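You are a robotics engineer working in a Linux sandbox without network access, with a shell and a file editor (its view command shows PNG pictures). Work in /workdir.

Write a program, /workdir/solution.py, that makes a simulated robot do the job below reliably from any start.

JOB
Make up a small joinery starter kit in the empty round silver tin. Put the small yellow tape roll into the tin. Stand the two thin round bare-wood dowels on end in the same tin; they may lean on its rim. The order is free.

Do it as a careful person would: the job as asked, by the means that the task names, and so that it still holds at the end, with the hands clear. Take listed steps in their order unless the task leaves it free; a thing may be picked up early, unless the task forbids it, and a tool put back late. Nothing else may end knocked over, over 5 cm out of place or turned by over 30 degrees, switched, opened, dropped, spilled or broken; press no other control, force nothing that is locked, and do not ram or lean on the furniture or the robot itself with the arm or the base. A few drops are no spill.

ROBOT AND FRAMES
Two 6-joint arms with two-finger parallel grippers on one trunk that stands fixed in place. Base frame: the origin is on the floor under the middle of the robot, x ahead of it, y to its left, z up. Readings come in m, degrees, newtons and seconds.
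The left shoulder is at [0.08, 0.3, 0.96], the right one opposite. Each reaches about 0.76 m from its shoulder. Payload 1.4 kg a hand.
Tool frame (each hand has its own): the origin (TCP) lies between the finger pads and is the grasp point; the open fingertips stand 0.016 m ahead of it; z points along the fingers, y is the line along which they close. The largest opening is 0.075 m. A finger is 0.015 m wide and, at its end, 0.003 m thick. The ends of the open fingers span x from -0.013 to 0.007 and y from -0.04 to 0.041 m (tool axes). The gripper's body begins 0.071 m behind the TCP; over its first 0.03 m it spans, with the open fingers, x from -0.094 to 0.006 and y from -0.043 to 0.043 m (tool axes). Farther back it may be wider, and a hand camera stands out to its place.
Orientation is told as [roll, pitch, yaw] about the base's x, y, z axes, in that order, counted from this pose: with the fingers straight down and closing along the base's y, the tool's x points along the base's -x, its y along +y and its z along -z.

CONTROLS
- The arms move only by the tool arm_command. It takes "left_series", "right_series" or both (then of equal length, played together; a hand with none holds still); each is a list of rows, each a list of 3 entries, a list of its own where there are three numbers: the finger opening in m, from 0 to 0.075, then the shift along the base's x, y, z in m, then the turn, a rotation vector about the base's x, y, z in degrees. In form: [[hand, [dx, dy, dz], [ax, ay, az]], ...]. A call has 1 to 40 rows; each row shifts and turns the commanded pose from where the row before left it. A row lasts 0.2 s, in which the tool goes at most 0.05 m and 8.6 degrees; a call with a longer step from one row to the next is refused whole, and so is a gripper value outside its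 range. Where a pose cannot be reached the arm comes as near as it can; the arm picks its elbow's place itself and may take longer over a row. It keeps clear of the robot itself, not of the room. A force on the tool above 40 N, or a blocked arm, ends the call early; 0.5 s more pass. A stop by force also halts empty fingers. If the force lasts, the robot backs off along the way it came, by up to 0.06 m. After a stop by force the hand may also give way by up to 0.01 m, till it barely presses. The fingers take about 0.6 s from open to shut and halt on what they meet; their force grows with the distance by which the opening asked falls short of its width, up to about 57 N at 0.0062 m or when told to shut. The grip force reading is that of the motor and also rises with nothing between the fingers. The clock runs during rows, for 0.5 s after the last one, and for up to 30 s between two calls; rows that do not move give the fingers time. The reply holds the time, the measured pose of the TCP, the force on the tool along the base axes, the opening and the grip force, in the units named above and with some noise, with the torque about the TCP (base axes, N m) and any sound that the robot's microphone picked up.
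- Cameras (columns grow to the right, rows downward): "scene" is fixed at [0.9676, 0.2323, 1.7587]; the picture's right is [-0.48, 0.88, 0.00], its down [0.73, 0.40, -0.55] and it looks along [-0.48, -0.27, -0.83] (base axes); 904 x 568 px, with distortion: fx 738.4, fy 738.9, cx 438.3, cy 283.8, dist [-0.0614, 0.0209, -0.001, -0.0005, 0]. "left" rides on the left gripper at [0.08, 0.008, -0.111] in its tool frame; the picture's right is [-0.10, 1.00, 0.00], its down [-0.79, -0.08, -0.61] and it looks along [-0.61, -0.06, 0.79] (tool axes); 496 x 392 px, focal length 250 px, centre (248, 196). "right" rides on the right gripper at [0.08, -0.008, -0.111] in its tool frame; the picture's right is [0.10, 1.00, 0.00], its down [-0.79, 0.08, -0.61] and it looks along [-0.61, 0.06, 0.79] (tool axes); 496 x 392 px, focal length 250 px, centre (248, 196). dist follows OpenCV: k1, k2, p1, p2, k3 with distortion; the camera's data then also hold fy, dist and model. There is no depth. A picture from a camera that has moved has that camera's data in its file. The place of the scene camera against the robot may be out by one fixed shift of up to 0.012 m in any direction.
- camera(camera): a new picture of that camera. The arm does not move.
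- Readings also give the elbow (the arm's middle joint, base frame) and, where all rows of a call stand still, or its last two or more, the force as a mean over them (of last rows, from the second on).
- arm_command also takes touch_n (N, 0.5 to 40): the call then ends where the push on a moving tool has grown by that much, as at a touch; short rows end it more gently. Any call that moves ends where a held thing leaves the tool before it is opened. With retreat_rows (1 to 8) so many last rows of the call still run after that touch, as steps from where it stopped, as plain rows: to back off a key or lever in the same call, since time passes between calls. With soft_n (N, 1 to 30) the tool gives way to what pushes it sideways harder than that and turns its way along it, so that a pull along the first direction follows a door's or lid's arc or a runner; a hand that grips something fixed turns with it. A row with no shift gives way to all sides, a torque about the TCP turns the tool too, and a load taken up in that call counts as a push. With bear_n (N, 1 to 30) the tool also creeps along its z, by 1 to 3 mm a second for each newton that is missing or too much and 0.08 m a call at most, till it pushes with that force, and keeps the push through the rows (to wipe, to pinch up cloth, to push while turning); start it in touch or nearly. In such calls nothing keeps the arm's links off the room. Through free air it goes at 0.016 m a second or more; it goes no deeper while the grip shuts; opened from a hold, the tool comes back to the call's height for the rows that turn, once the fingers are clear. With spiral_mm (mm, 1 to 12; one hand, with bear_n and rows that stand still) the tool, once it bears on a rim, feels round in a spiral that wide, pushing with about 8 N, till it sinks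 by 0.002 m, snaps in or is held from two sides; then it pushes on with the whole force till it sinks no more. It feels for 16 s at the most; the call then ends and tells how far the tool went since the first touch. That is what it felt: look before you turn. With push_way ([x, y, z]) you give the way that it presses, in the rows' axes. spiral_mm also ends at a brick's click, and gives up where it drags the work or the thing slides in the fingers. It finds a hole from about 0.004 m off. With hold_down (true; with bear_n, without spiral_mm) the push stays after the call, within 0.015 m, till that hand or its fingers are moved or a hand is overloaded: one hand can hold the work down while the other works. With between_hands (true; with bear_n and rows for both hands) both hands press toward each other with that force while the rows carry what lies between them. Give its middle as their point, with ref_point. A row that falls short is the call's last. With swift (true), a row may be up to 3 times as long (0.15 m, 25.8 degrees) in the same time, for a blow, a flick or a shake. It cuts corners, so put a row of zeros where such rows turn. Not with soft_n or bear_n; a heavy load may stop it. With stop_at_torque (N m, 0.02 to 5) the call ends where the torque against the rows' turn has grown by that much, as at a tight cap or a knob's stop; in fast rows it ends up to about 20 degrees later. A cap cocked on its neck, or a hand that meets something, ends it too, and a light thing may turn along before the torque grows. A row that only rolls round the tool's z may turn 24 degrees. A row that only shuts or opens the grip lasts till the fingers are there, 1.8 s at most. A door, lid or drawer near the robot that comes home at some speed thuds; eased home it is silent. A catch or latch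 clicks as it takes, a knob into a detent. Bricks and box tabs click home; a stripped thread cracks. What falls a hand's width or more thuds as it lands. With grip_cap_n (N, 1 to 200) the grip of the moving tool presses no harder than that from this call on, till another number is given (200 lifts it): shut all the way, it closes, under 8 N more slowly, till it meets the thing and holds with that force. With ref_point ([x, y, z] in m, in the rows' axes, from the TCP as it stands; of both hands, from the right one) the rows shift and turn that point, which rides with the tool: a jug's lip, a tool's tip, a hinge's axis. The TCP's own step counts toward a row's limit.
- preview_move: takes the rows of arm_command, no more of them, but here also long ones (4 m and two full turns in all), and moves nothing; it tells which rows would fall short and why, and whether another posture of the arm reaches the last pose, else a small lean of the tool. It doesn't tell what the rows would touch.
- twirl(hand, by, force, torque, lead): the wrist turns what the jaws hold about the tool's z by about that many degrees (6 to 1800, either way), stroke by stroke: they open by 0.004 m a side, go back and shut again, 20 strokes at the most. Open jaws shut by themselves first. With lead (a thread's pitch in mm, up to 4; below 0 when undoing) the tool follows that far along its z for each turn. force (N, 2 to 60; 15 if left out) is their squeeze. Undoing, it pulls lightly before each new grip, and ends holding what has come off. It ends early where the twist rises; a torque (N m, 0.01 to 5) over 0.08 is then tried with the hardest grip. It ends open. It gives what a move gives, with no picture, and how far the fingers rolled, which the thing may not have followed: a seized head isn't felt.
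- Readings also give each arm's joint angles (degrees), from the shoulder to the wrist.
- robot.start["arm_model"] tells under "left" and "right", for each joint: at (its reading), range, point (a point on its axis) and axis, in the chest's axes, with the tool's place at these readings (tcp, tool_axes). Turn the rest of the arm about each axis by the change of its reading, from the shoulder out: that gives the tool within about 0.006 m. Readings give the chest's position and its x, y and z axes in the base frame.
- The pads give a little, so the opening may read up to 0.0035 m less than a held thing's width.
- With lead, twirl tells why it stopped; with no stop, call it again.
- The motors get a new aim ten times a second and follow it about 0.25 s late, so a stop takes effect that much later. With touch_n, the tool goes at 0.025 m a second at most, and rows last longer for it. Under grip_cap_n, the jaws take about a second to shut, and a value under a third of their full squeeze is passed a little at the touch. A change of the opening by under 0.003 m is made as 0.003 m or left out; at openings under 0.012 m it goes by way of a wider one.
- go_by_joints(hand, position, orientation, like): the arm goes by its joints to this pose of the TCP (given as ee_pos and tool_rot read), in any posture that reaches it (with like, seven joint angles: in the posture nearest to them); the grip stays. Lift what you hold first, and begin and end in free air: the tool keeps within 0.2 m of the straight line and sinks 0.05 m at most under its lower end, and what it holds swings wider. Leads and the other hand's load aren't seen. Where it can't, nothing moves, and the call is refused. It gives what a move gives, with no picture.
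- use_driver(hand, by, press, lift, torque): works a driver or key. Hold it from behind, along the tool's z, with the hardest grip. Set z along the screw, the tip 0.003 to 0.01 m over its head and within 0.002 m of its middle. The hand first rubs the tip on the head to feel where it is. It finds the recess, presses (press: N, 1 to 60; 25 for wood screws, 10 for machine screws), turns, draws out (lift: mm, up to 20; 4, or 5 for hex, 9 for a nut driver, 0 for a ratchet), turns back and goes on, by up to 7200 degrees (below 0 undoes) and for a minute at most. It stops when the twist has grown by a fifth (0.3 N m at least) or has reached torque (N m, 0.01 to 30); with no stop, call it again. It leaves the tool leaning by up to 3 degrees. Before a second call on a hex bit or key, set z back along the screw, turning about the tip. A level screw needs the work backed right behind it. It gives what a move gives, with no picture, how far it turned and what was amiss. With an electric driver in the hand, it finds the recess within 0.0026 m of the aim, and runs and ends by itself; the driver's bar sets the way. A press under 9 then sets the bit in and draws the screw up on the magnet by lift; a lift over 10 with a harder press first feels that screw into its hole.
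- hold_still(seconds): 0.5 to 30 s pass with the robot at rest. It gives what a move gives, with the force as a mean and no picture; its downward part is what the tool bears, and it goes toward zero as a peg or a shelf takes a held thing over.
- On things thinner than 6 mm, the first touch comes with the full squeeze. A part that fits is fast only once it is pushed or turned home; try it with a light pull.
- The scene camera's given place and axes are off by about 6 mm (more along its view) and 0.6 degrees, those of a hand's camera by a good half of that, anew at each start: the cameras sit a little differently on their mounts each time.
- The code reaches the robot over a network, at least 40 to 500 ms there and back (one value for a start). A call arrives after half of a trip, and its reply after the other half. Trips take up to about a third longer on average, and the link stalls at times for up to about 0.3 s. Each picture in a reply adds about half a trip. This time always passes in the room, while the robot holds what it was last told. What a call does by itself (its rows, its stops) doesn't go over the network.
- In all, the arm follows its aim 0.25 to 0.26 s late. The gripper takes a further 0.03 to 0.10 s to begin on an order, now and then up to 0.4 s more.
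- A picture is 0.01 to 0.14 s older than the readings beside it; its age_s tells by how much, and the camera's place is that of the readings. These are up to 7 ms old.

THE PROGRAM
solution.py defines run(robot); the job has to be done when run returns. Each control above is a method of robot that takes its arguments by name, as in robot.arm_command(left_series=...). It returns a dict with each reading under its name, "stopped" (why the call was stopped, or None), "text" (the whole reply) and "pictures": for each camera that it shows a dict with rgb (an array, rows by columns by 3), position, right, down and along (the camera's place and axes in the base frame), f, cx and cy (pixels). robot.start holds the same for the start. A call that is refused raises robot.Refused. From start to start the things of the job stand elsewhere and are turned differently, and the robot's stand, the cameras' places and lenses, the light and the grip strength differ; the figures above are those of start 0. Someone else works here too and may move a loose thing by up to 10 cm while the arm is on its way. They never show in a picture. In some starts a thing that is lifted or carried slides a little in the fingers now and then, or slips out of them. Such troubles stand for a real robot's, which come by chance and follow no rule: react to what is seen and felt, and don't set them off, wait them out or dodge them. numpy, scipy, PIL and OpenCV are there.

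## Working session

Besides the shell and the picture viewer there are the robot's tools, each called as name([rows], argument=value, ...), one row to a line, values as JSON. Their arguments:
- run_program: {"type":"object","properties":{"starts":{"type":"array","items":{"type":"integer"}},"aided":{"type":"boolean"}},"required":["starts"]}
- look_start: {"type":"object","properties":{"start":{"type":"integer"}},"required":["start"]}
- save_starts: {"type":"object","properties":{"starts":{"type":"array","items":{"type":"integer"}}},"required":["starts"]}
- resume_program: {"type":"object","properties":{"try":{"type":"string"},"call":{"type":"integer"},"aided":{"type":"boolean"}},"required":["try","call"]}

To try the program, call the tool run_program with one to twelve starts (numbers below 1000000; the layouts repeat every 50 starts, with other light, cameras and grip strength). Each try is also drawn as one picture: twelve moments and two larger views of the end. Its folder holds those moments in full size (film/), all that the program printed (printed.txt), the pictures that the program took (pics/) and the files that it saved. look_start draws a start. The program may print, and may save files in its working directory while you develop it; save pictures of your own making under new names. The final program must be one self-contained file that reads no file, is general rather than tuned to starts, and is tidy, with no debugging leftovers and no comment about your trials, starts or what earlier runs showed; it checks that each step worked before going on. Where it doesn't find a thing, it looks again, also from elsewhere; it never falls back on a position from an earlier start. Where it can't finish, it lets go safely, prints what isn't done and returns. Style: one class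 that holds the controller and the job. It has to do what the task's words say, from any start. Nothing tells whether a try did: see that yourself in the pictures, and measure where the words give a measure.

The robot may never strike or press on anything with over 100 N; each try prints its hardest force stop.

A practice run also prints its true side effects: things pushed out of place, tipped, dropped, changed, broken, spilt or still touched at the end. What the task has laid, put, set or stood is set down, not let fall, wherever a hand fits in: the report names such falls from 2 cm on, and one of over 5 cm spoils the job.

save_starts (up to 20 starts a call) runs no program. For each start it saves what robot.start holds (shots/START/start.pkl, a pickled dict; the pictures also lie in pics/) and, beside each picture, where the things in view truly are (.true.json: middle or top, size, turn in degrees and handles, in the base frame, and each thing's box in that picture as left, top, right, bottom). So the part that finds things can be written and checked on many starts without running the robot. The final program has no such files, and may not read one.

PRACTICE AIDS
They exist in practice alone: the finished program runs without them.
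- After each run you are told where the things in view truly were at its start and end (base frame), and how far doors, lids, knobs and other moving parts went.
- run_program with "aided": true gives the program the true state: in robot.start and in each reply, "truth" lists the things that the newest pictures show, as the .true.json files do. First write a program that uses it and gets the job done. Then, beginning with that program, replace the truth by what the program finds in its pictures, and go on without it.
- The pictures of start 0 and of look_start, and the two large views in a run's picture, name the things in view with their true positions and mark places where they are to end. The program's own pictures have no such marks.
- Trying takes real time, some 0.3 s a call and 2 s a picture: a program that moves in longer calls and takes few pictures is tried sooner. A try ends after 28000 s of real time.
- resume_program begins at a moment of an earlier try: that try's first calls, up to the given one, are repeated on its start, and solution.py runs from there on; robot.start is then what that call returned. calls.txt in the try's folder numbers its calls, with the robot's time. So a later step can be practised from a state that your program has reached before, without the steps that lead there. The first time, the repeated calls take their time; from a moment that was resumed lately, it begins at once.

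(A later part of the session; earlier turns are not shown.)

View /workdir/dev/m.png

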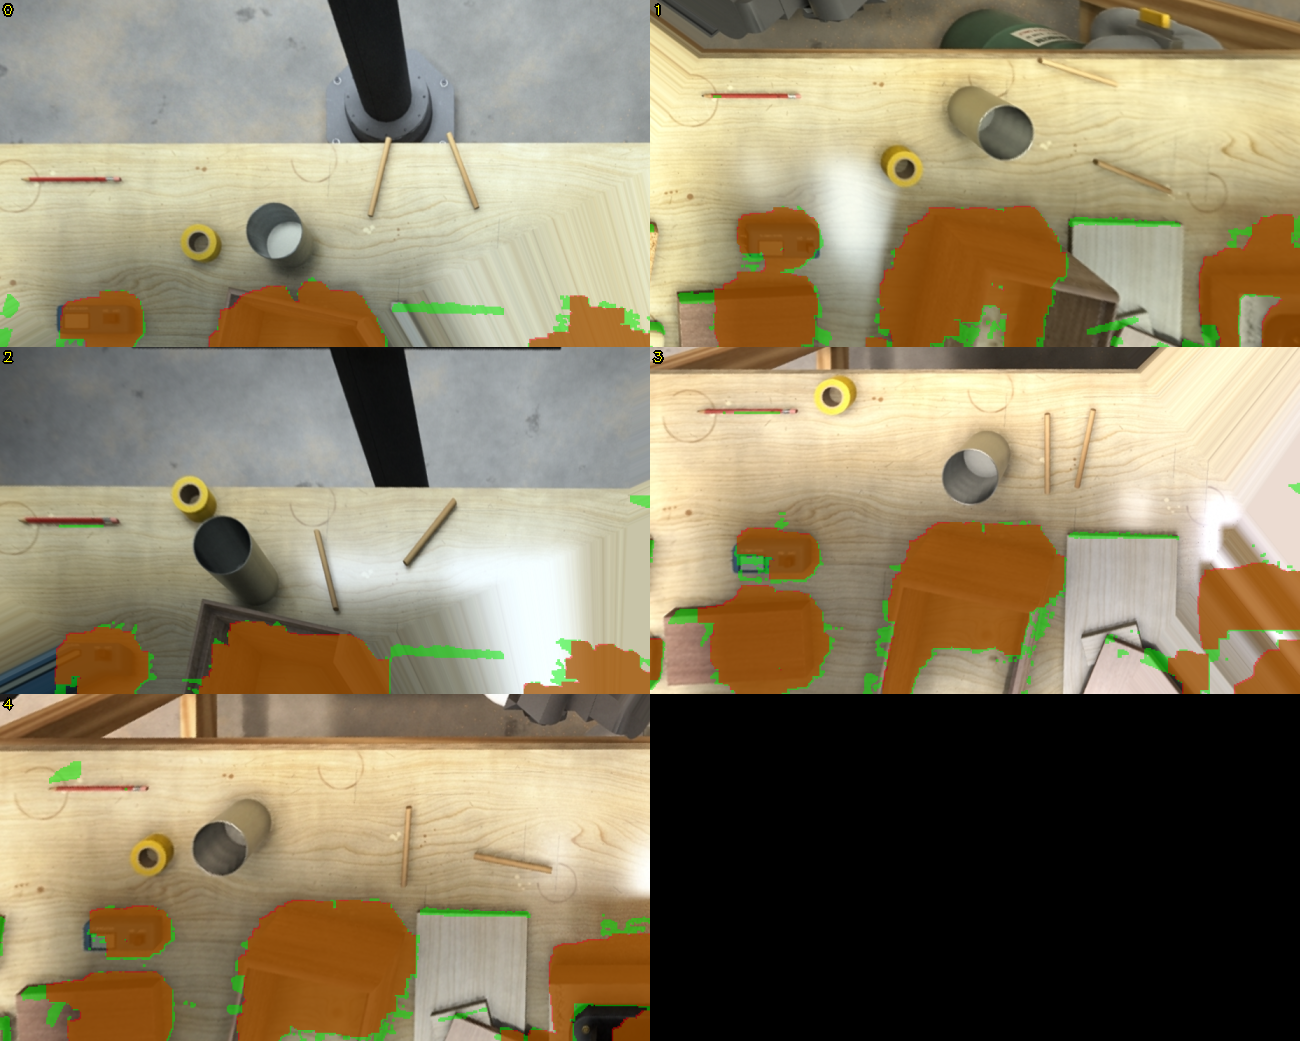

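```bash
cd /workdir/dev; wc -l parts/*.py; cat parts/10_head.py parts/20_geom.py parts/30_calib.py
```

```text
   24 parts/10_head.py
  133 parts/20_geom.py
  190 parts/30_calib.py
  297 parts/40_find.py
   94 parts/50_plan.py
  223 parts/55_grasp.py
  555 parts/60_class.py
 1516 total
"""Puts a tape roll into a tin and stands two dowels in it.

Each arm first calibrates itself against the grain of the bench. Things are then found by fitting
their shapes to the pictures, and each grasp is planned together with the way of setting down.
Lengths are in metres and angles in degrees; a pose is a pair of a place and a matrix of axes.
"""
from types import SimpleNamespace as Record

import cv2
import numpy as np
from scipy.optimize import least_squares
from scipy.spatial import cKDTree
from scipy.spatial.transform import Rotation

SIDES = ('left', 'right')
UP = np.array([0.0, 0.0, 1.0])
TOOL_DOWN = np.diag([-1.0, 1.0, -1.0])

BENCH_HEIGHT = 0.88
TIN_RADIUS, TIN_INSIDE, TIN_HEIGHT, TIN_FLOOR = 0.045, 0.0435, 0.075, 0.004
TAPE_RADIUS, TAPE_HOLE, TAPE_HEIGHT = 0.031, 0.016, 0.019
DOWEL_RADIUS, DOWEL_LENGTH = 0.005, 0.14


# ---------------------------------------------------------------- geometry and kinematics

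def length(vectors):
    return np.linalg.norm(vectors, axis=-1)


def unit(vectors):
    return vectors / np.maximum(length(vectors), 1e-9)[..., None]


def grid(*values):
    """All combinations of the values, one flat array for each argument."""
    return [a.ravel() for a in np.meshgrid(*values, indexing='ij')]


def heading(degrees):
    """Level unit vectors."""
    angle = np.radians(degrees)
    return np.stack([np.cos(angle), np.sin(angle), np.zeros_like(angle)], -1)


def about(index, degrees):
    """Rotation matrices about the x, y or z axis."""
    angle = np.radians(np.asarray(degrees, float))
    i, j = (index + 1) % 3, (index + 2) % 3
    out = np.zeros(angle.shape + (3, 3))
    out[..., index, index] = 1.0
    out[..., i, i] = out[..., j, j] = np.cos(angle)
    out[..., j, i] = np.sin(angle)
    out[..., i, j] = -np.sin(angle)
    return out


def turn(vector):
    """Rotation matrices from rotation vectors."""
    return Rotation.from_rotvec(vector, degrees=True).as_matrix()


def turn_between(before, after):
    return Rotation.from_matrix(after @ np.swapaxes(before, -1, -2)).as_rotvec(degrees=True)


def carry(points, place, axes):
    """Points that ride with a pose, or with each of many poses, in the base frame."""
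    return place[..., None, :] + points @ np.swapaxes(axes, -1, -2)


def apply(axes, vectors):
    return np.einsum('...ij,...j->...i', axes, vectors)


def gap_to_rod(points, start, end):
    """Distance of points from a line segment."""
    run = end - start
    share = np.clip(((points - start) * run).sum(-1) / (run * run).sum(-1), 0, 1)
    return length(points - start - share[..., None] * run)


MOVING_JOINTS = [0, 1, 3, 4, 5, 6]
SQUARE_POSTURE = np.array([0.0, 0.0, 0.0, 90.0, 0.0, 90.0, 0.0])
HAND_MASS = np.array([-0.04, 0.0, -0.10])
TOOL_AHEAD = np.array([[0.0, 0.0, 1.0], [0.0, 1.0, 0.0], [-1.0, 0.0, 0.0]])


def build_arm(model, chest):
    """Link lengths and joint ranges, counted from the posture with the forearm and tool ahead.

    The joints are yaw, shoulder, elbow, pitch, swing and roll.
    """
    spin, shift, points, axes = np.eye(3), np.array(chest, float), [], []
    for k in MOVING_JOINTS:
        point, axis = np.array(model['point'][k]), unit(np.array(model['axis'][k]))
        points.append(spin @ point + shift)
        axes.append(spin @ axis)
        step = turn(axis * (SQUARE_POSTURE[k] - model['at'][k]))
        shift, spin = shift + spin @ (point - step @ point), spin @ step
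    sign = np.sign([axis[i] for axis, i in zip(axes, (2, 1, 1, 1, 2, 0))])
    ends = (np.array(model['range']).T - SQUARE_POSTURE)[:, MOVING_JOINTS] * sign
    base = np.array([points[0][0], points[0][1], points[1][2]])
    wrist = np.array([points[4][0], base[1], points[5][2]])
    return Record(base=base, links=np.diff([base, *points[1:4], wrist], axis=0) * [1, 0, 1],
                  tool=(spin @ model['tcp'] + shift - wrist) * [1, 0, 1],
                  low=ends.min(0), high=ends.max(0), tilt=np.eye(3), offset=np.zeros(6), flex=np.zeros(6))


def forward(arm, joints):
    """The tool's place and axes, and the places of shoulder, elbow, forearm's end and wrist."""
    yaw = arm.tilt @ about(2, joints[..., 0])
    frames = [yaw] + [yaw @ about(1, joints[..., 1:k].sum(-1)) for k in (2, 3, 4)]
    chain = arm.base + np.cumsum([frame @ link for frame, link in zip(frames, arm.links)], axis=0)
    hand = frames[-1] @ about(2, joints[..., 4]) @ about(0, joints[..., 5])
    return chain[-1] + hand @ arm.tool, hand @ TOOL_AHEAD, chain


def inverse(arm, place, axes):
    """The joints for tool poses, and their room to the nearest limit (below 0: out of reach)."""
    hand = arm.tilt.T @ axes @ TOOL_AHEAD.T
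    wrist = (place - arm.base) @ arm.tilt - hand @ arm.tool
    yaw = np.degrees(np.arctan2(wrist[..., 1], wrist[..., 0]))
    local = about(2, -yaw) @ hand
    pitch = np.arctan2(-local[..., 2, 0], local[..., 0, 0])
    swing = np.arcsin(np.clip(local[..., 1, 0], -1, 1))
    roll = np.arctan2(-local[..., 1, 2], local[..., 1, 1])
    inner, upper, fore, outer = (complex(link[0], -link[2]) for link in arm.links)
    goal = length(wrist[..., :2]) - 1j * wrist[..., 2] - inner - outer * np.exp(1j * pitch)
    cosine = (abs(goal) ** 2 - abs(upper) ** 2 - abs(fore) ** 2) / (2 * abs(upper * fore))
    bend = np.arccos(np.clip(cosine, -1, 1))
    elbow = bend - np.angle(fore / upper)
    shoulder = np.angle(goal / (upper + fore * np.exp(1j * elbow)))
    joints = np.stack([yaw, *np.degrees([shoulder, elbow, pitch - shoulder - elbow, swing, roll])], -1)
    return joints, np.where(abs(cosine) < 1, joint_room(arm, joints), -90.0)


def levers(arm, joints):
    """The lever of the hand's weight about each joint."""
    place, axes, _ = forward(arm, joints[..., None, :] + np.eye(7, 6, -1))
    height = (place + axes @ HAND_MASS)[..., 2]
    return np.degrees(height[..., :1] - height[..., 1:])


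def joint_error(arm, joints):
    """How far the true joint angles lie from those that are read."""
    return arm.offset + arm.flex * levers(arm, joints)


def joint_room(arm, joints):
    """Degrees to the nearest joint limit or to the stretched elbow, by the true and the read angles."""
    both = np.stack([joints, joints - arm.offset])
    bend = both[..., 2] + np.degrees(np.arctan2(arm.links[1][2], arm.links[1][0])
                                     - np.arctan2(arm.links[2][2], arm.links[2][0]))
    return np.minimum(np.minimum(both - arm.low, arm.high - both).min(-1), bend - 12.0).min(0)


# ---------------------------------------------------------------- cameras and calibration

MAP_CELL = 0.00125
MAP_X, MAP_Y = np.arange(0.28, 0.90, MAP_CELL), np.arange(-0.58, 0.58, MAP_CELL)


def make_view(name, picture):
    axes = Rotation.from_matrix(np.array([picture[k] for k in ('right', 'down', 'along')]).T)
    return Record(name=name, rgb=np.ascontiguousarray(picture['rgb']),
                  place=np.array(picture['position'], float), axes=axes.as_matrix(),
                  focal=np.array([picture['f'], picture.get('fy', picture['f'])], float),
                  centre=np.array([picture['cx'], picture['cy']]) - 0.5,
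                  dist=np.array(picture.get('dist', np.zeros(5)), float))


def project(view, points):
    local = (points - view.place) @ view.axes
    x, y = np.moveaxis(np.clip(local[..., :2] / np.maximum(local[..., 2:], 1e-3), -1.5, 1.5), -1, 0)
    if view.dist.any():
        k1, k2, p1, p2, k3 = view.dist
        r2 = x * x + y * y
        gain = 1 + r2 * (k1 + r2 * (k2 + r2 * k3))
        x, y = (x * gain + 2 * p1 * x * y + p2 * (r2 + 2 * x * x),
                y * gain + 2 * p2 * x * y + p1 * (r2 + 2 * y * y))
    return np.stack([x, y], -1) * view.focal + view.centre


def in_picture(view, pixels, border=1):
    return ((pixels > border) & (pixels < np.array(view.rgb.shape[1::-1]) - 1 - border)).all(-1)


def sample(image, pixels):
    """Image values at pixels of any array shape."""
    flat = pixels.reshape(-1, 2).astype(np.float32)
    padded = np.pad(flat, ((0, 1024 - len(flat) % 1024), (0, 0))).reshape(-1, 1024, 2)
    values = cv2.remap(image, padded, None, cv2.INTER_LINEAR, borderMode=cv2.BORDER_REPLICATE)
    return values.reshape((-1,) + image.shape[2:])[:len(flat)].reshape(pixels.shape[:-1] + image.shape[2:])


def meet_level(place, rays, height):
    return place + rays * ((height - place[..., 2]) / rays[..., 2])[..., None]


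def map_points(height, stride=1):
    x, y = np.meshgrid(MAP_X[::stride], MAP_Y[::stride], indexing='ij')
    return np.stack([x, y, np.full_like(x, height)], -1)


def blur(image, sigma):
    return cv2.GaussianBlur(image, (0, 0), sigma)


def grain_map(view, height):
    """The bench seen from straight above, reduced to its grain, and where that is valid."""
    points = map_points(height)
    pixels = project(view, points)
    rgb = sample(view.rgb, pixels).astype(np.float32)
    grey, away = rgb.mean(-1), points - view.place
    valid = in_picture(view, pixels) & (length(away[..., :2]) < -2.2 * away[..., 2])
    valid = cv2.erode((valid & (grey > 60) & (rgb[..., 2] < 250)).astype(np.float32), np.ones((5, 5)))

    def mean(values, sigma):
        return blur(values * valid, sigma) / (blur(valid, sigma) + 1e-6)

    grain = mean(np.log(grey + 8), 0.8) - mean(np.log(grey + 8), 5)
    return grain / np.sqrt(mean(grain ** 2, 12) + 1e-4) * valid, valid


def match_grain(view, reference, height, reach):
    """Bench points as a view has them, as the reference has them, and how sharply each is fixed."""
    grain, valid = grain_map(view, height)
    padded, half, found = np.pad(reference, reach), 14, []
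    whole = cv2.blur(valid, (2 * half + 1,) * 2) > 0.9
    for i, j in np.argwhere(whole[half:-half:12, half:-half:12]) * 12 + half:
        window = padded[i - half:i + half + 2 * reach + 1, j - half:j + half + 2 * reach + 1]
        fit = cv2.matchTemplate(window, grain[i - half:i + half + 1, j - half:j + half + 1],
                                cv2.TM_CCOEFF_NORMED)
        a, b = np.unravel_index(fit.argmax(), fit.shape)
        if fit[a, b] < 0.35 or not (0 < a < 2 * reach and 0 < b < 2 * reach):
            continue
        peak = fit[a - 1:a + 2, b - 1:b + 2].astype(float)
        mixed = (peak[0, 2] + peak[2, 0] - peak[0, 0] - peak[2, 2]) / 4
        sharp = np.array([[-np.diff(peak[:, 1], 2)[0], mixed], [mixed, -np.diff(peak[1], 2)[0]]])
        if np.linalg.eigvalsh(sharp)[0] > 1e-3:
            slope = np.array([peak[2, 1] - peak[0, 1], peak[1, 2] - peak[1, 0]]) / 2
            shift = np.clip(np.linalg.solve(sharp, slope), -1, 1) + [a - reach, b - reach]
            here = np.array([MAP_X[i], MAP_Y[j], height])
            found.append((here, here + np.append(shift * MAP_CELL, 0),
                          np.linalg.cholesky(sharp / np.trace(sharp)).T))
    return [np.array(column) for column in zip(*found)] if len(found) >= 20 else None


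def tie_to_scene(view, scene, reference, height):
    """Pairs of rays, of a hand camera and of the scene camera, that meet on the bench; or None."""
    trial = Record(**vars(view))
    for reach in (36, 8, 3):
        matches = match_grain(trial, reference, height, reach)
        if matches is None:
            return None
        if reach > 10:
            agree = cv2.estimateAffine2D(matches[0][:, :2] * 1e3, matches[1][:, :2] * 1e3,
                                         ransacReprojThreshold=4, maxIters=5000)[1].ravel() > 0
            matches = [column[agree] for column in matches]
        here, there, weight = matches
        rays = (here - trial.place) @ trial.axes

        def misfit(x):
            hits = meet_level(view.place + x[:3], rays @ (turn(x[3:]) @ view.axes).T, height)
            return np.concatenate([apply(weight, (hits - there)[:, :2]).ravel() / 0.0005, x[:3] / 0.02, x[3:] / 5])

        best = least_squares(misfit, np.zeros(6), loss='soft_l1', x_scale=[0.005] * 3 + [1] * 3)
        trial.place, trial.axes = view.place + best.x[:3], turn(best.x[3:]) @ view.axes
    good = np.flatnonzero(length(best.fun[:-6].reshape(-1, 2)) < 1.5)
    if len(good) < max(25, 0.6 * len(rays)):
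        return None
    good = good[np.linspace(0, len(good) - 1, 60).astype(int)]
    return Record(rays=rays[good], scene_rays=(there[good] - scene.place) @ scene.axes, weight=weight[good])


USUAL_FLEX = np.array([0.0, 1.4, 0.8, 1.4, 5.5, 4.0])
FINGER_TIPS = np.array([[0.0067, -0.039, 0.0137], [0.0067, 0.039, 0.0137]])


def find_finger_tips(views, mount):
    """Rays to the tips of the open fingers, which stand dark before the changing bench; or None."""
    grey = np.percentile([view.rgb.mean(-1) for view in views], 60, axis=0).astype(np.float32)
    camera = Record(**{**vars(views[0]), 'place': mount[0], 'axes': mount[1]})
    rays = []
    for u, v in project(camera, FINGER_TIPS).astype(int):
        window = cv2.resize(grey[v - 24:v + 32, u - 24:u + 24], None, fx=4, fy=4, interpolation=cv2.INTER_CUBIC)
        dark = window < (np.percentile(window[-40:], 10) + np.median(window[:60])) / 2
        labels = cv2.connectedComponents(dark.astype(np.uint8))[1]
        rows, columns = np.nonzero(labels == np.bincount(labels[-1], dark[-1]).argmax())
        if rows.min() < 2:
            return None
        tip = (np.array([columns[rows < rows.min() + 8].mean(), rows.min()]) + 0.5) / 4 - 0.5
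        rays.append((tip + [u - 24, v - 24] - camera.centre) / camera.focal)
    return np.array(rays)


def solve_calibration(given, scene, views):
    """The true arms, scene camera and bench height that fit the ties, and each view's error.

    An arm may be off in its joint zeros, its camera's mount and the place and tilt of its base,
    and its joints flex under the weight of the hand.
    """
    per_arm = [1.0, 1.0, 1.0, 3.0, 2.0, 3.0] + [0.004] * 3 + [0.3] * 3 + [0.008] * 3 + [0.4, 0.8]
    spread = np.array([0.008] * 3 + [0.5] * 3 + [0.02] + [0.1, 0.5, 0.5, 2.0, 2.0, 2.0] + per_arm * 2)
    data = {}
    for side in SIDES:
        own = [view for view in views if view.name == side]
        joints = np.array([view.read[side] for view in own])
        data[side] = Record(views=own, joints=joints, levers=levers(given[side], joints),
                            tips=find_finger_tips(own, given[side].mount),
                            **{key: np.array([getattr(view.tie, key) for view in own])
                               for key in ('rays', 'scene_rays', 'weight')})

    def unpack(x):
        x, arms = x * spread, {}
        for side, y in zip(SIDES, x[13:].reshape(2, -1)):
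            arm = given[side]
            arms[side] = Record(**{**vars(arm), 'offset': y[:6], 'flex': USUAL_FLEX + x[7:13],
                                   'mount': (arm.mount[0] + y[6:9], turn(y[9:12]) @ arm.mount[1]),
                                   'base': arm.base + y[12:15], 'tilt': turn([y[15], y[16], 0.0])})
        return Record(scene=(scene.place + x[:3], turn(x[3:6]) @ scene.axes), bench=BENCH_HEIGHT + x[6], arms=arms)

    def misses(fit, side):
        arm, seen = fit.arms[side], data[side]
        place, axes, _ = forward(arm, seen.joints + arm.offset + arm.flex * seen.levers)
        rays = seen.rays @ np.swapaxes(axes @ arm.mount[1], 1, 2)
        here = meet_level((place + axes @ arm.mount[0])[:, None], rays, fit.bench)
        there = meet_level(fit.scene[0], seen.scene_rays @ fit.scene[1].T, fit.bench)
        return apply(seen.weight, (here - there)[..., :2])

    def misfit(x):
        fit, parts = unpack(x), [x]
        for side in SIDES:
            parts.append(misses(fit, side).ravel() / 0.002)
            if data[side].tips is not None:
                tips = (FINGER_TIPS - fit.arms[side].mount[0]) @ fit.arms[side].mount[1]
                parts.append((tips[:, :2] / tips[:, 2:] - data[side].tips).ravel() / 0.0015)
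        return np.concatenate(parts)

    result = unpack(least_squares(misfit, np.zeros(len(spread)), loss='soft_l1', f_scale=1.5).x)
    for side in SIDES:
        for view, miss in zip(data[side].views, misses(result, side)):
            view.error = np.sqrt((miss ** 2).mean())
    return result
```

```bash
cd /workdir/dev; cat parts/40_find.py
```

```text
# ---------------------------------------------------------------- finding things
# A thing is given by the two ends of its axis.

FINGER_PROFILE = np.array([[0.016, -0.005, 0.003], [-0.018, -0.039, 0.007], [-0.037, -0.062, 0.0145],
                           [-0.050, -0.094, 0.020], [-0.071, -0.094, 0.020]])
FINGER_FRONT = 0.007
RING = heading(np.arange(0.0, 360.0, 7.5))


def finger_edges(opening, sign, depths):
    """The four long edges of a finger; the profile gives depth, back edge and thickness."""
    back, thick = (np.interp(-depths, -FINGER_PROFILE[:, 0], FINGER_PROFILE[:, k]) for k in (1, 2))
    return np.array([np.stack(np.broadcast_arrays(x, sign * (opening / 2 + y), depths), -1)
                     for x in (back, FINGER_FRONT) for y in (0.0, thick)])


def robot_parts(arm, joints, opening):
    """An arm and its hand as convex parts, each given by its corners."""
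    place, axes, chain = forward(arm, joints)
    corners = np.stack(grid(*[[-1.0, 1.0]] * 3), -1)
    hand = [finger_edges(opening, sign, FINGER_PROFILE[k:k + 2, 0]).reshape(-1, 3)
            for sign in (-1, 1) for k in range(len(FINGER_PROFILE) - 1)]
    hand += [middle + corners * half for middle, half in
             [([-0.046, 0.0, -0.08], [0.052, 0.045, 0.009]), ([-0.044, 0.0, -0.135], [0.036, 0.036, 0.05]),
              ([0.05, 0.0, -0.118], [0.055, 0.02, 0.012])]]
    return ([carry(part, place, axes) for part in hand]
            + [np.vstack([a + 0.035 * corners, b + 0.035 * corners]) for a, b in zip(chain, chain[1:])])


def add_features(view, parts):
    """Colour measures for the searches, and the part of the picture that the robot leaves free."""
    logs = np.log(blur(view.rgb.astype(np.float32), 0.6) + 10)
    red, yellow = logs[..., 0] - logs[..., 1], logs[..., 1] - logs[..., 2]
    view.light = logs.mean(-1)
    view.red = np.maximum(red - yellow, -0.3)
    view.yellow = np.clip((yellow - 1.2 * np.abs(red) - 0.1) / 0.5, 0, 1.3)
    view.warmth = red + yellow
    view.wood = view.warmth * (1 - np.clip((yellow - 0.75 * np.abs(red) - 0.45) / 0.3, 0, 1))
    view.orange = 3 * red - 0.6 * yellow
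    view.bright = np.percentile(view.light, 80)
    view.free = np.ones(view.rgb.shape[:2], np.float32)
    for part in parts:
        if ((part - view.place) @ view.axes[:, 2]).min() > 0.03:
            cv2.fillConvexPoly(view.free, cv2.convexHull(project(view, part).round().astype(np.int32)), 0)
    view.free = cv2.erode(view.free, np.ones((5, 5)), borderValue=0)


def visible(view, points, tin=None):
    """Which points show in the picture, past the robot and the wall of the tin."""
    seen = sample(view.free, project(view, points)) > 0.5
    if tin is not None:
        ray, start = view.place - points, points - tin
        rise = np.clip((TIN_HEIGHT - start[..., 2]) / np.maximum(ray[..., 2], 1e-3), 0, 1)
        start, ray = start[..., :2], ray[..., :2] * rise[..., None] + 1e-6
        inside = length(start) < TIN_RADIUS
        seen &= np.where(inside, length(start + ray) < TIN_INSIDE - 0.002,
                         (rise == 0) | (gap_to_rod(np.zeros(2), start, start + ray) > TIN_RADIUS))
    return seen


def pooled(parts, views):
    """Mean of (values, weights) pairs, held down where little was seen."""
    total = sum((values * weights).mean(-1) for values, weights in parts)
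    return total / np.maximum(sum(weights.mean(-1) for _, weights in parts), 0.3 + 0.15 * len(views))


def dowel_score(views, ends, tin):
    """How well rods match bars of bare wood that end with them: up to 1.

    Wood is warmer than the bench, and neither dark nor red. Before the tin, which mirrors the roll, it is more orange.
    """
    start, axis = ends[:, None, 0], unit(ends[:, None, 1] - ends[:, None, 0])
    line = start + axis * np.linspace(0.004, DOWEL_LENGTH - 0.004, 18)[:, None]
    outward = axis * np.array([-1.0, 1.0])[:, None]
    sides, tips = [], []
    for view in views:
        outline = cv2.convexHull(project(view, tin + np.vstack([RING * 0.048, RING * 0.048 + TIN_HEIGHT * UP])).astype(np.int32))
        backed = cv2.fillConvexPoly(np.zeros_like(view.light), outline, 1)
        mixed = np.where(backed > 0, view.orange, view.wood)

        def wood(points, image=mixed):
            return sample(image, project(view, points))

        sight = unit(ends.mean(1, keepdims=True) - view.place)
        across = unit(np.cross(axis, sight)) * DOWEL_RADIUS
        steps = np.array([wood(line + 0.6 * k * across) - wood(line + 1.45 * k * across) for k in (-1, 1)])
        steps = np.tanh(steps / 0.15)
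        redder = wood(line, view.red) - np.maximum(*[wood(line + k * across, view.red) for k in (-2, 2)])
        wrong = np.clip(np.maximum((redder - 0.07) / 0.1, (view.bright - wood(line, view.light) - 1.0) / 0.3), 0, 1)
        sides.append((0.6 * steps.min(0) + 0.4 * steps.mean(0) - wrong * (1 - wood(line, backed)), visible(view, line, tin)))
        slant = (axis * sight).sum(-1, keepdims=True)
        edge = ends + outward * DOWEL_RADIUS * np.minimum(abs(slant) / np.sqrt(1.001 - slant ** 2), 2)
        step = sum(wood(edge - k * outward) - wood(edge + k * outward) for k in (0.0015, 0.003, 0.007)) / 3
        tips.append((np.tanh(step / 0.2), visible(view, edge + 0.004 * outward, tin)))
    return 0.7 * pooled(sides, views) + 0.3 * pooled(tips, views)


def tape_score(views, ends, tin=None):
    """How well rolls match the outline and hole of a yellow patch: up to 1."""
    centres, axes = ends.mean(1, keepdims=True), unit(np.diff(ends, axis=1))
    first = unit(np.cross(axes, [0.8, 0.6, 0.01]))
    spokes = RING[:, :1] * first + RING[:, 1:2] * np.cross(axes, first)
    parts = []
    for view in views:
        def yellow(points):
            return sample(view.yellow, project(view, points))

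        top = axes * np.sign(((view.place - centres) * axes).sum(-1, keepdims=True)) * TAPE_HEIGHT / 2
        facing = ((view.place - centres - spokes * TAPE_RADIUS) * spokes).sum(-1, keepdims=True) > 0
        rim = centres + np.where(facing, -top, top) + spokes * TAPE_RADIUS
        outline = sum(yellow(rim - k * spokes) - yellow(rim + k * spokes) for k in (0.001, 0.0025, 0.006)) / 3
        parts.append((outline, visible(view, rim, tin)))
        hole = centres + top + spokes * (TAPE_HOLE + 0.0015)
        inner = sum(yellow(hole + k * spokes) - yellow(hole - k * spokes) for k in (0.001, 0.0025, 0.006)) / 3
        parts.append((inner, 0.7 * visible(view, hole, tin)))
    return pooled(parts, views)


def tin_score(views, ends, tin=None):
    """How well upright tins match a rim and a base: up to 1."""
    parts = []
    for view in views:
        def step(image, points, gap):
            return sample(image, project(view, points + gap * RING)) - sample(image, project(view, points - gap * RING))

        rim = ends[:, 1:] + RING * (TIN_RADIUS + TIN_INSIDE) / 2
        steps = [(step(view.light, rim, k), step(view.warmth, rim, k)) for k in (0.0015, 0.003, 0.006)]
        edge = sum(np.tanh(np.hypot(np.maximum(light, -0.3 * light), warmth) / 0.35) for light, warmth in steps) / 3
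        parts.append((edge, visible(view, rim)))
        base = ends[:, :1] + RING * TIN_RADIUS
        facing = (unit(view.place - base) * RING).sum(-1) > 0.1
        edge = sum(np.tanh(step(view.light, base, k) / 0.25) for k in (0.0015, 0.004)) / 2
        parts.append((edge, 0.5 * facing * visible(view, base)))
    return pooled(parts, views)


SCORES = {'tin': tin_score, 'tape': tape_score, 'dowel': dowel_score}
FOUND = {'tin': 0.58, 'tape': 0.22, 'dowel': 0.45}


def fit(kind, views, ends, shifts, turns=(), tin=None, stiffness=0.002):
    """Fits a thing to the views by a narrowing random search along shifts and turns of given spread.

    The stiffness holds it at the given ends where the views leave it free.
    """
    basis = np.array([[*shift, 0, 0, 0] for shift in shifts] + [[0, 0, 0, *spin] for spin in turns])
    rng, middle = np.random.default_rng(0), ends.mean(0)
    best, spread = np.zeros(len(basis)), np.ones(len(basis))
    for _ in range(4 + len(basis)):
        trials = np.vstack([best, best + spread * rng.normal(size=(50 * len(basis), len(basis)))])
        moves = trials @ basis
        moved = carry(ends - middle, middle + moves[:, :3], turn(moves[:, 3:]))
        values = SCORES[kind](views, moved, tin)
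        order = np.argsort(stiffness * length(trials) - values)
        best, spread = trials[order[0]], np.maximum(trials[order[:len(order) // 10]].std(0), 0.45 * spread)
    return Record(ends=moved[order[0]], score=values[order[0]], found=values[order[0]] > FOUND[kind])


def fit_resting(kind, views, ends, spread, tin=None):
    """Fits a thing that stays on its level."""
    return fit(kind, views, ends, spread * np.eye(3)[:2], [600 * spread * UP] * (kind == 'dowel'), tin)


def resting(kind, x, y, level, yaw=0.0):
    """The ends of a thing that rests on a level, a dowel on its side."""
    if kind == 'dowel':
        return np.array([x, y, level + DOWEL_RADIUS]) + np.array([[-0.5], [0.5]]) * DOWEL_LENGTH * heading(yaw)
    return np.array([[x, y, level], [x, y, level + (TIN_HEIGHT if kind == 'tin' else TAPE_HEIGHT)]])


def fused_map(views, feature, height, tin):
    """A colour measure on a level plane, less its surroundings, as a mean over the views."""
    points = map_points(height, 2)
    total, weight = 0.0, 1.0
    for view in views:
        away = points - view.place
        seen = (visible(view, points, tin) & (length(away[..., :2]) < -2.5 * away[..., 2])).astype(np.float32)
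        values = sample(getattr(view, feature), project(view, points))
        total = total + seen * np.clip(values - blur(values * seen, 20) / (blur(seen, 20) + 1e-6), -0.4, 0.4)
        weight = weight + seen
    return total / weight


def search(kind, views, bench, tin=None, count=5):
    """Things of a kind that rest anywhere on the bench, fitted, the best first."""
    feature, height = {'tin': ('light', TIN_HEIGHT), 'tape': ('yellow', TAPE_HEIGHT),
                       'dowel': ('wood', DOWEL_RADIUS)}[kind]
    image = fused_map(views, feature, bench + height, tin)
    offsets = np.stack(np.meshgrid(*[np.arange(-36, 37) * 2 * MAP_CELL] * 2, indexing='ij'), -1)
    radius = length(offsets)

    def mean(region):
        return cv2.filter2D(image, -1, (region / region.sum()).astype(np.float32))

    headings = np.arange(0.0, 180.0, 5.0)
    if kind == 'dowel':
        responses = []
        for angle in headings:
            along, across = np.moveaxis(offsets @ about(2, angle)[:2, :2], -1, 0)
            halves = [abs(along - k * DOWEL_LENGTH / 4) < DOWEL_LENGTH / 4 for k in (-1, 1)]
            cores = [mean(half & (abs(across) < 0.0035)) for half in halves]
            flanks = [mean((abs(along) < DOWEL_LENGTH / 2) & (abs(across - k) < 0.003)) for k in (-0.011, 0.011)]
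            beyond = mean((abs(abs(along) - DOWEL_LENGTH / 2 - 0.012) < 0.007) & (abs(across) < 0.0035))
            responses.append(np.minimum(*cores) - np.maximum(np.maximum(*flanks), beyond))
    elif kind == 'tape':
        responses = [mean((radius > TAPE_HOLE) & (radius < TAPE_RADIUS)) - mean(abs(radius - 0.048) < 0.006)]
    else:
        responses = [mean(abs(radius - TIN_RADIUS - 0.005) < 0.004) - mean(abs(radius - TIN_RADIUS + 0.006) < 0.004)]
    response, which, found = np.max(responses, 0), np.argmax(responses, 0), []
    for _ in range(count):
        i, j = np.unravel_index(response.argmax(), response.shape)
        ends = resting(kind, MAP_X[2 * i], MAP_Y[2 * j], bench, headings[which[i, j]])
        found.append(fit_resting(kind, views, ends, 0.003, tin))
        response[gap_to_rod(map_points(bench, 2), *ends) < (0.013 if kind == 'dowel' else 0.03)] = -1
    return distinct(found, 0.008 if kind == 'dowel' else 0.05)


def distinct(fits, apart):
    """The fits that count as found, the best first, without those that lie along a better one."""
    kept = []
    for one in sorted(fits, key=lambda one: -one.score):
        line = np.linspace(*one.ends, 7)
        if one.found and all(np.median(gap_to_rod(line, *other.ends)) > apart for other in kept):
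            kept.append(one)
    return kept


def best_fits(kind, views, trials, tin, count=1):
    """The best of many trial ends, and the best that lie apart from these, each fitted freely."""
    values, found = np.concatenate([SCORES[kind](views, part, tin) for part in np.array_split(trials, 8)]), []
    for _ in range(count):
        found.append(fit(kind, views, trials[values.argmax()], 0.002 * np.eye(3), 2.5 * np.eye(3), tin, 0.01))
        values[gap_to_rod(0.3 * trials[:, 0] + 0.7 * trials[:, 1], *found[-1].ends) < 0.009] = -1
    return distinct(found, 0.007)


def search_standing(views, tin):
    """The dowels that stand in the tin, the best first."""
    radius, bearing, yaw, lean = grid([0.006, 0.016, 0.03], np.arange(0.0, 360, 40), np.arange(0.0, 360, 4), [0.93, 1.0])
    feet = tin + TIN_FLOOR * UP + radius[:, None] * heading(bearing)
    rims = tin + TIN_HEIGHT * UP + heading(yaw) * (TIN_INSIDE - DOWEL_RADIUS) * lean[:, None]
    found = best_fits('dowel', views, np.stack([feet, feet + DOWEL_LENGTH * unit(rims - feet)], 1), tin, 4)
    return [one for one in found if length((one.ends[0] - tin)[:2]) < TIN_INSIDE]


def search_inside(views, tin):
    """The roll in the tin, flat or leaning, in a list that is empty if it is not there."""
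    flat = fit_resting('tape', views, resting('tape', *tin[:2], tin[2] + TIN_FLOOR), 0.007, tin)
    x, y, tilt, yaw = grid(*[np.arange(-0.024, 0.025, 0.006)] * 2, [30.0, 50, 70, 90], np.arange(0.0, 360, 15))
    axes = about(2, yaw) @ about(1, tilt) @ UP
    middle = tin + np.stack([x, y, TIN_FLOOR + TAPE_RADIUS * length(axes[:, :2]) + TAPE_HEIGHT / 2 * axes[:, 2]], -1)
    trials = middle[:, None] + axes[:, None] * [[-TAPE_HEIGHT / 2], [TAPE_HEIGHT / 2]]
    leaning = best_fits('tape', views, trials[np.hypot(x, y) < 0.025], tin)
    return [one for one in leaning if one.score > flat.score + 0.08] or distinct([flat], 0.0)


def search_gripped(views, place, axes, tin):
    """A dowel that may have swung round or slid in the fingers, its far end first, in a list or not."""
    angle, far, depth = grid(np.arange(-110.0, 111, 2.5), np.arange(0.07, 0.139, 0.005), [0.002, 0.007, 0.012])
    along = about(1, angle) @ UP
    trials = depth[:, None, None] * UP + along[:, None] * np.stack([far, far - DOWEL_LENGTH], 1)[..., None]
    return best_fits('dowel', views, carry(trials.reshape(-1, 3), place, axes).reshape(-1, 2, 3), tin)


def find_edge(views, bench):
    """The x of the bench's front edge: from there on the views agree on the grain."""
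    total, squares, count = 0.0, 0.0, 0.0
    for view in views:
        grain, valid = grain_map(view, bench)
        grain = blur(grain, 1.0)
        total, squares, count = total + grain, squares + grain ** 2, count + valid
    agreement = blur(total ** 2 - squares, 4) / (blur(np.maximum(count - 1, 1) * squares, 4) + 1e-3)
    return MAP_X[np.argmax(np.median(agreement[:, abs(MAP_Y) < 0.4], axis=1) > 0.3)]


def find_clutter(views, bench, edge, known):
    """Maps of the distance to bulky things and to any things that hide the light bench top, but for known rods."""
    points, shades = map_points(bench, 2), []
    for view in views:
        away = points - view.place
        seen = visible(view, points) & (length(away[..., :2]) < -2.2 * away[..., 2])
        if seen.any():
            light = sample(view.light, project(view, points))
            shades.append(np.where(seen, light - np.percentile(light[seen], 75), -9.0))
    shades = np.sort(shades, axis=0)
    shade = np.take_along_axis(shades, -1 - (shades > -9).sum(0, keepdims=True) // 3, 0)[0]
    dark = (shade < -0.5) & (points[..., 0] > edge + 0.02)
    for start, end, radius in known:
        dark &= gap_to_rod(points[..., :2], start[:2], end[:2] + 1e-6) > radius + 0.02
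    maps = []
    for size in (11, 2):
        mask = cv2.morphologyEx(dark.astype(np.uint8), cv2.MORPH_OPEN, np.ones((size, size)))
        outside, inside = (cv2.distanceTransform(part, cv2.DIST_L2, 5) for part in (1 - mask, mask))
        maps.append(cv2.resize(outside - inside, (len(MAP_Y), len(MAP_X))) * 2 * MAP_CELL)
    return maps
```

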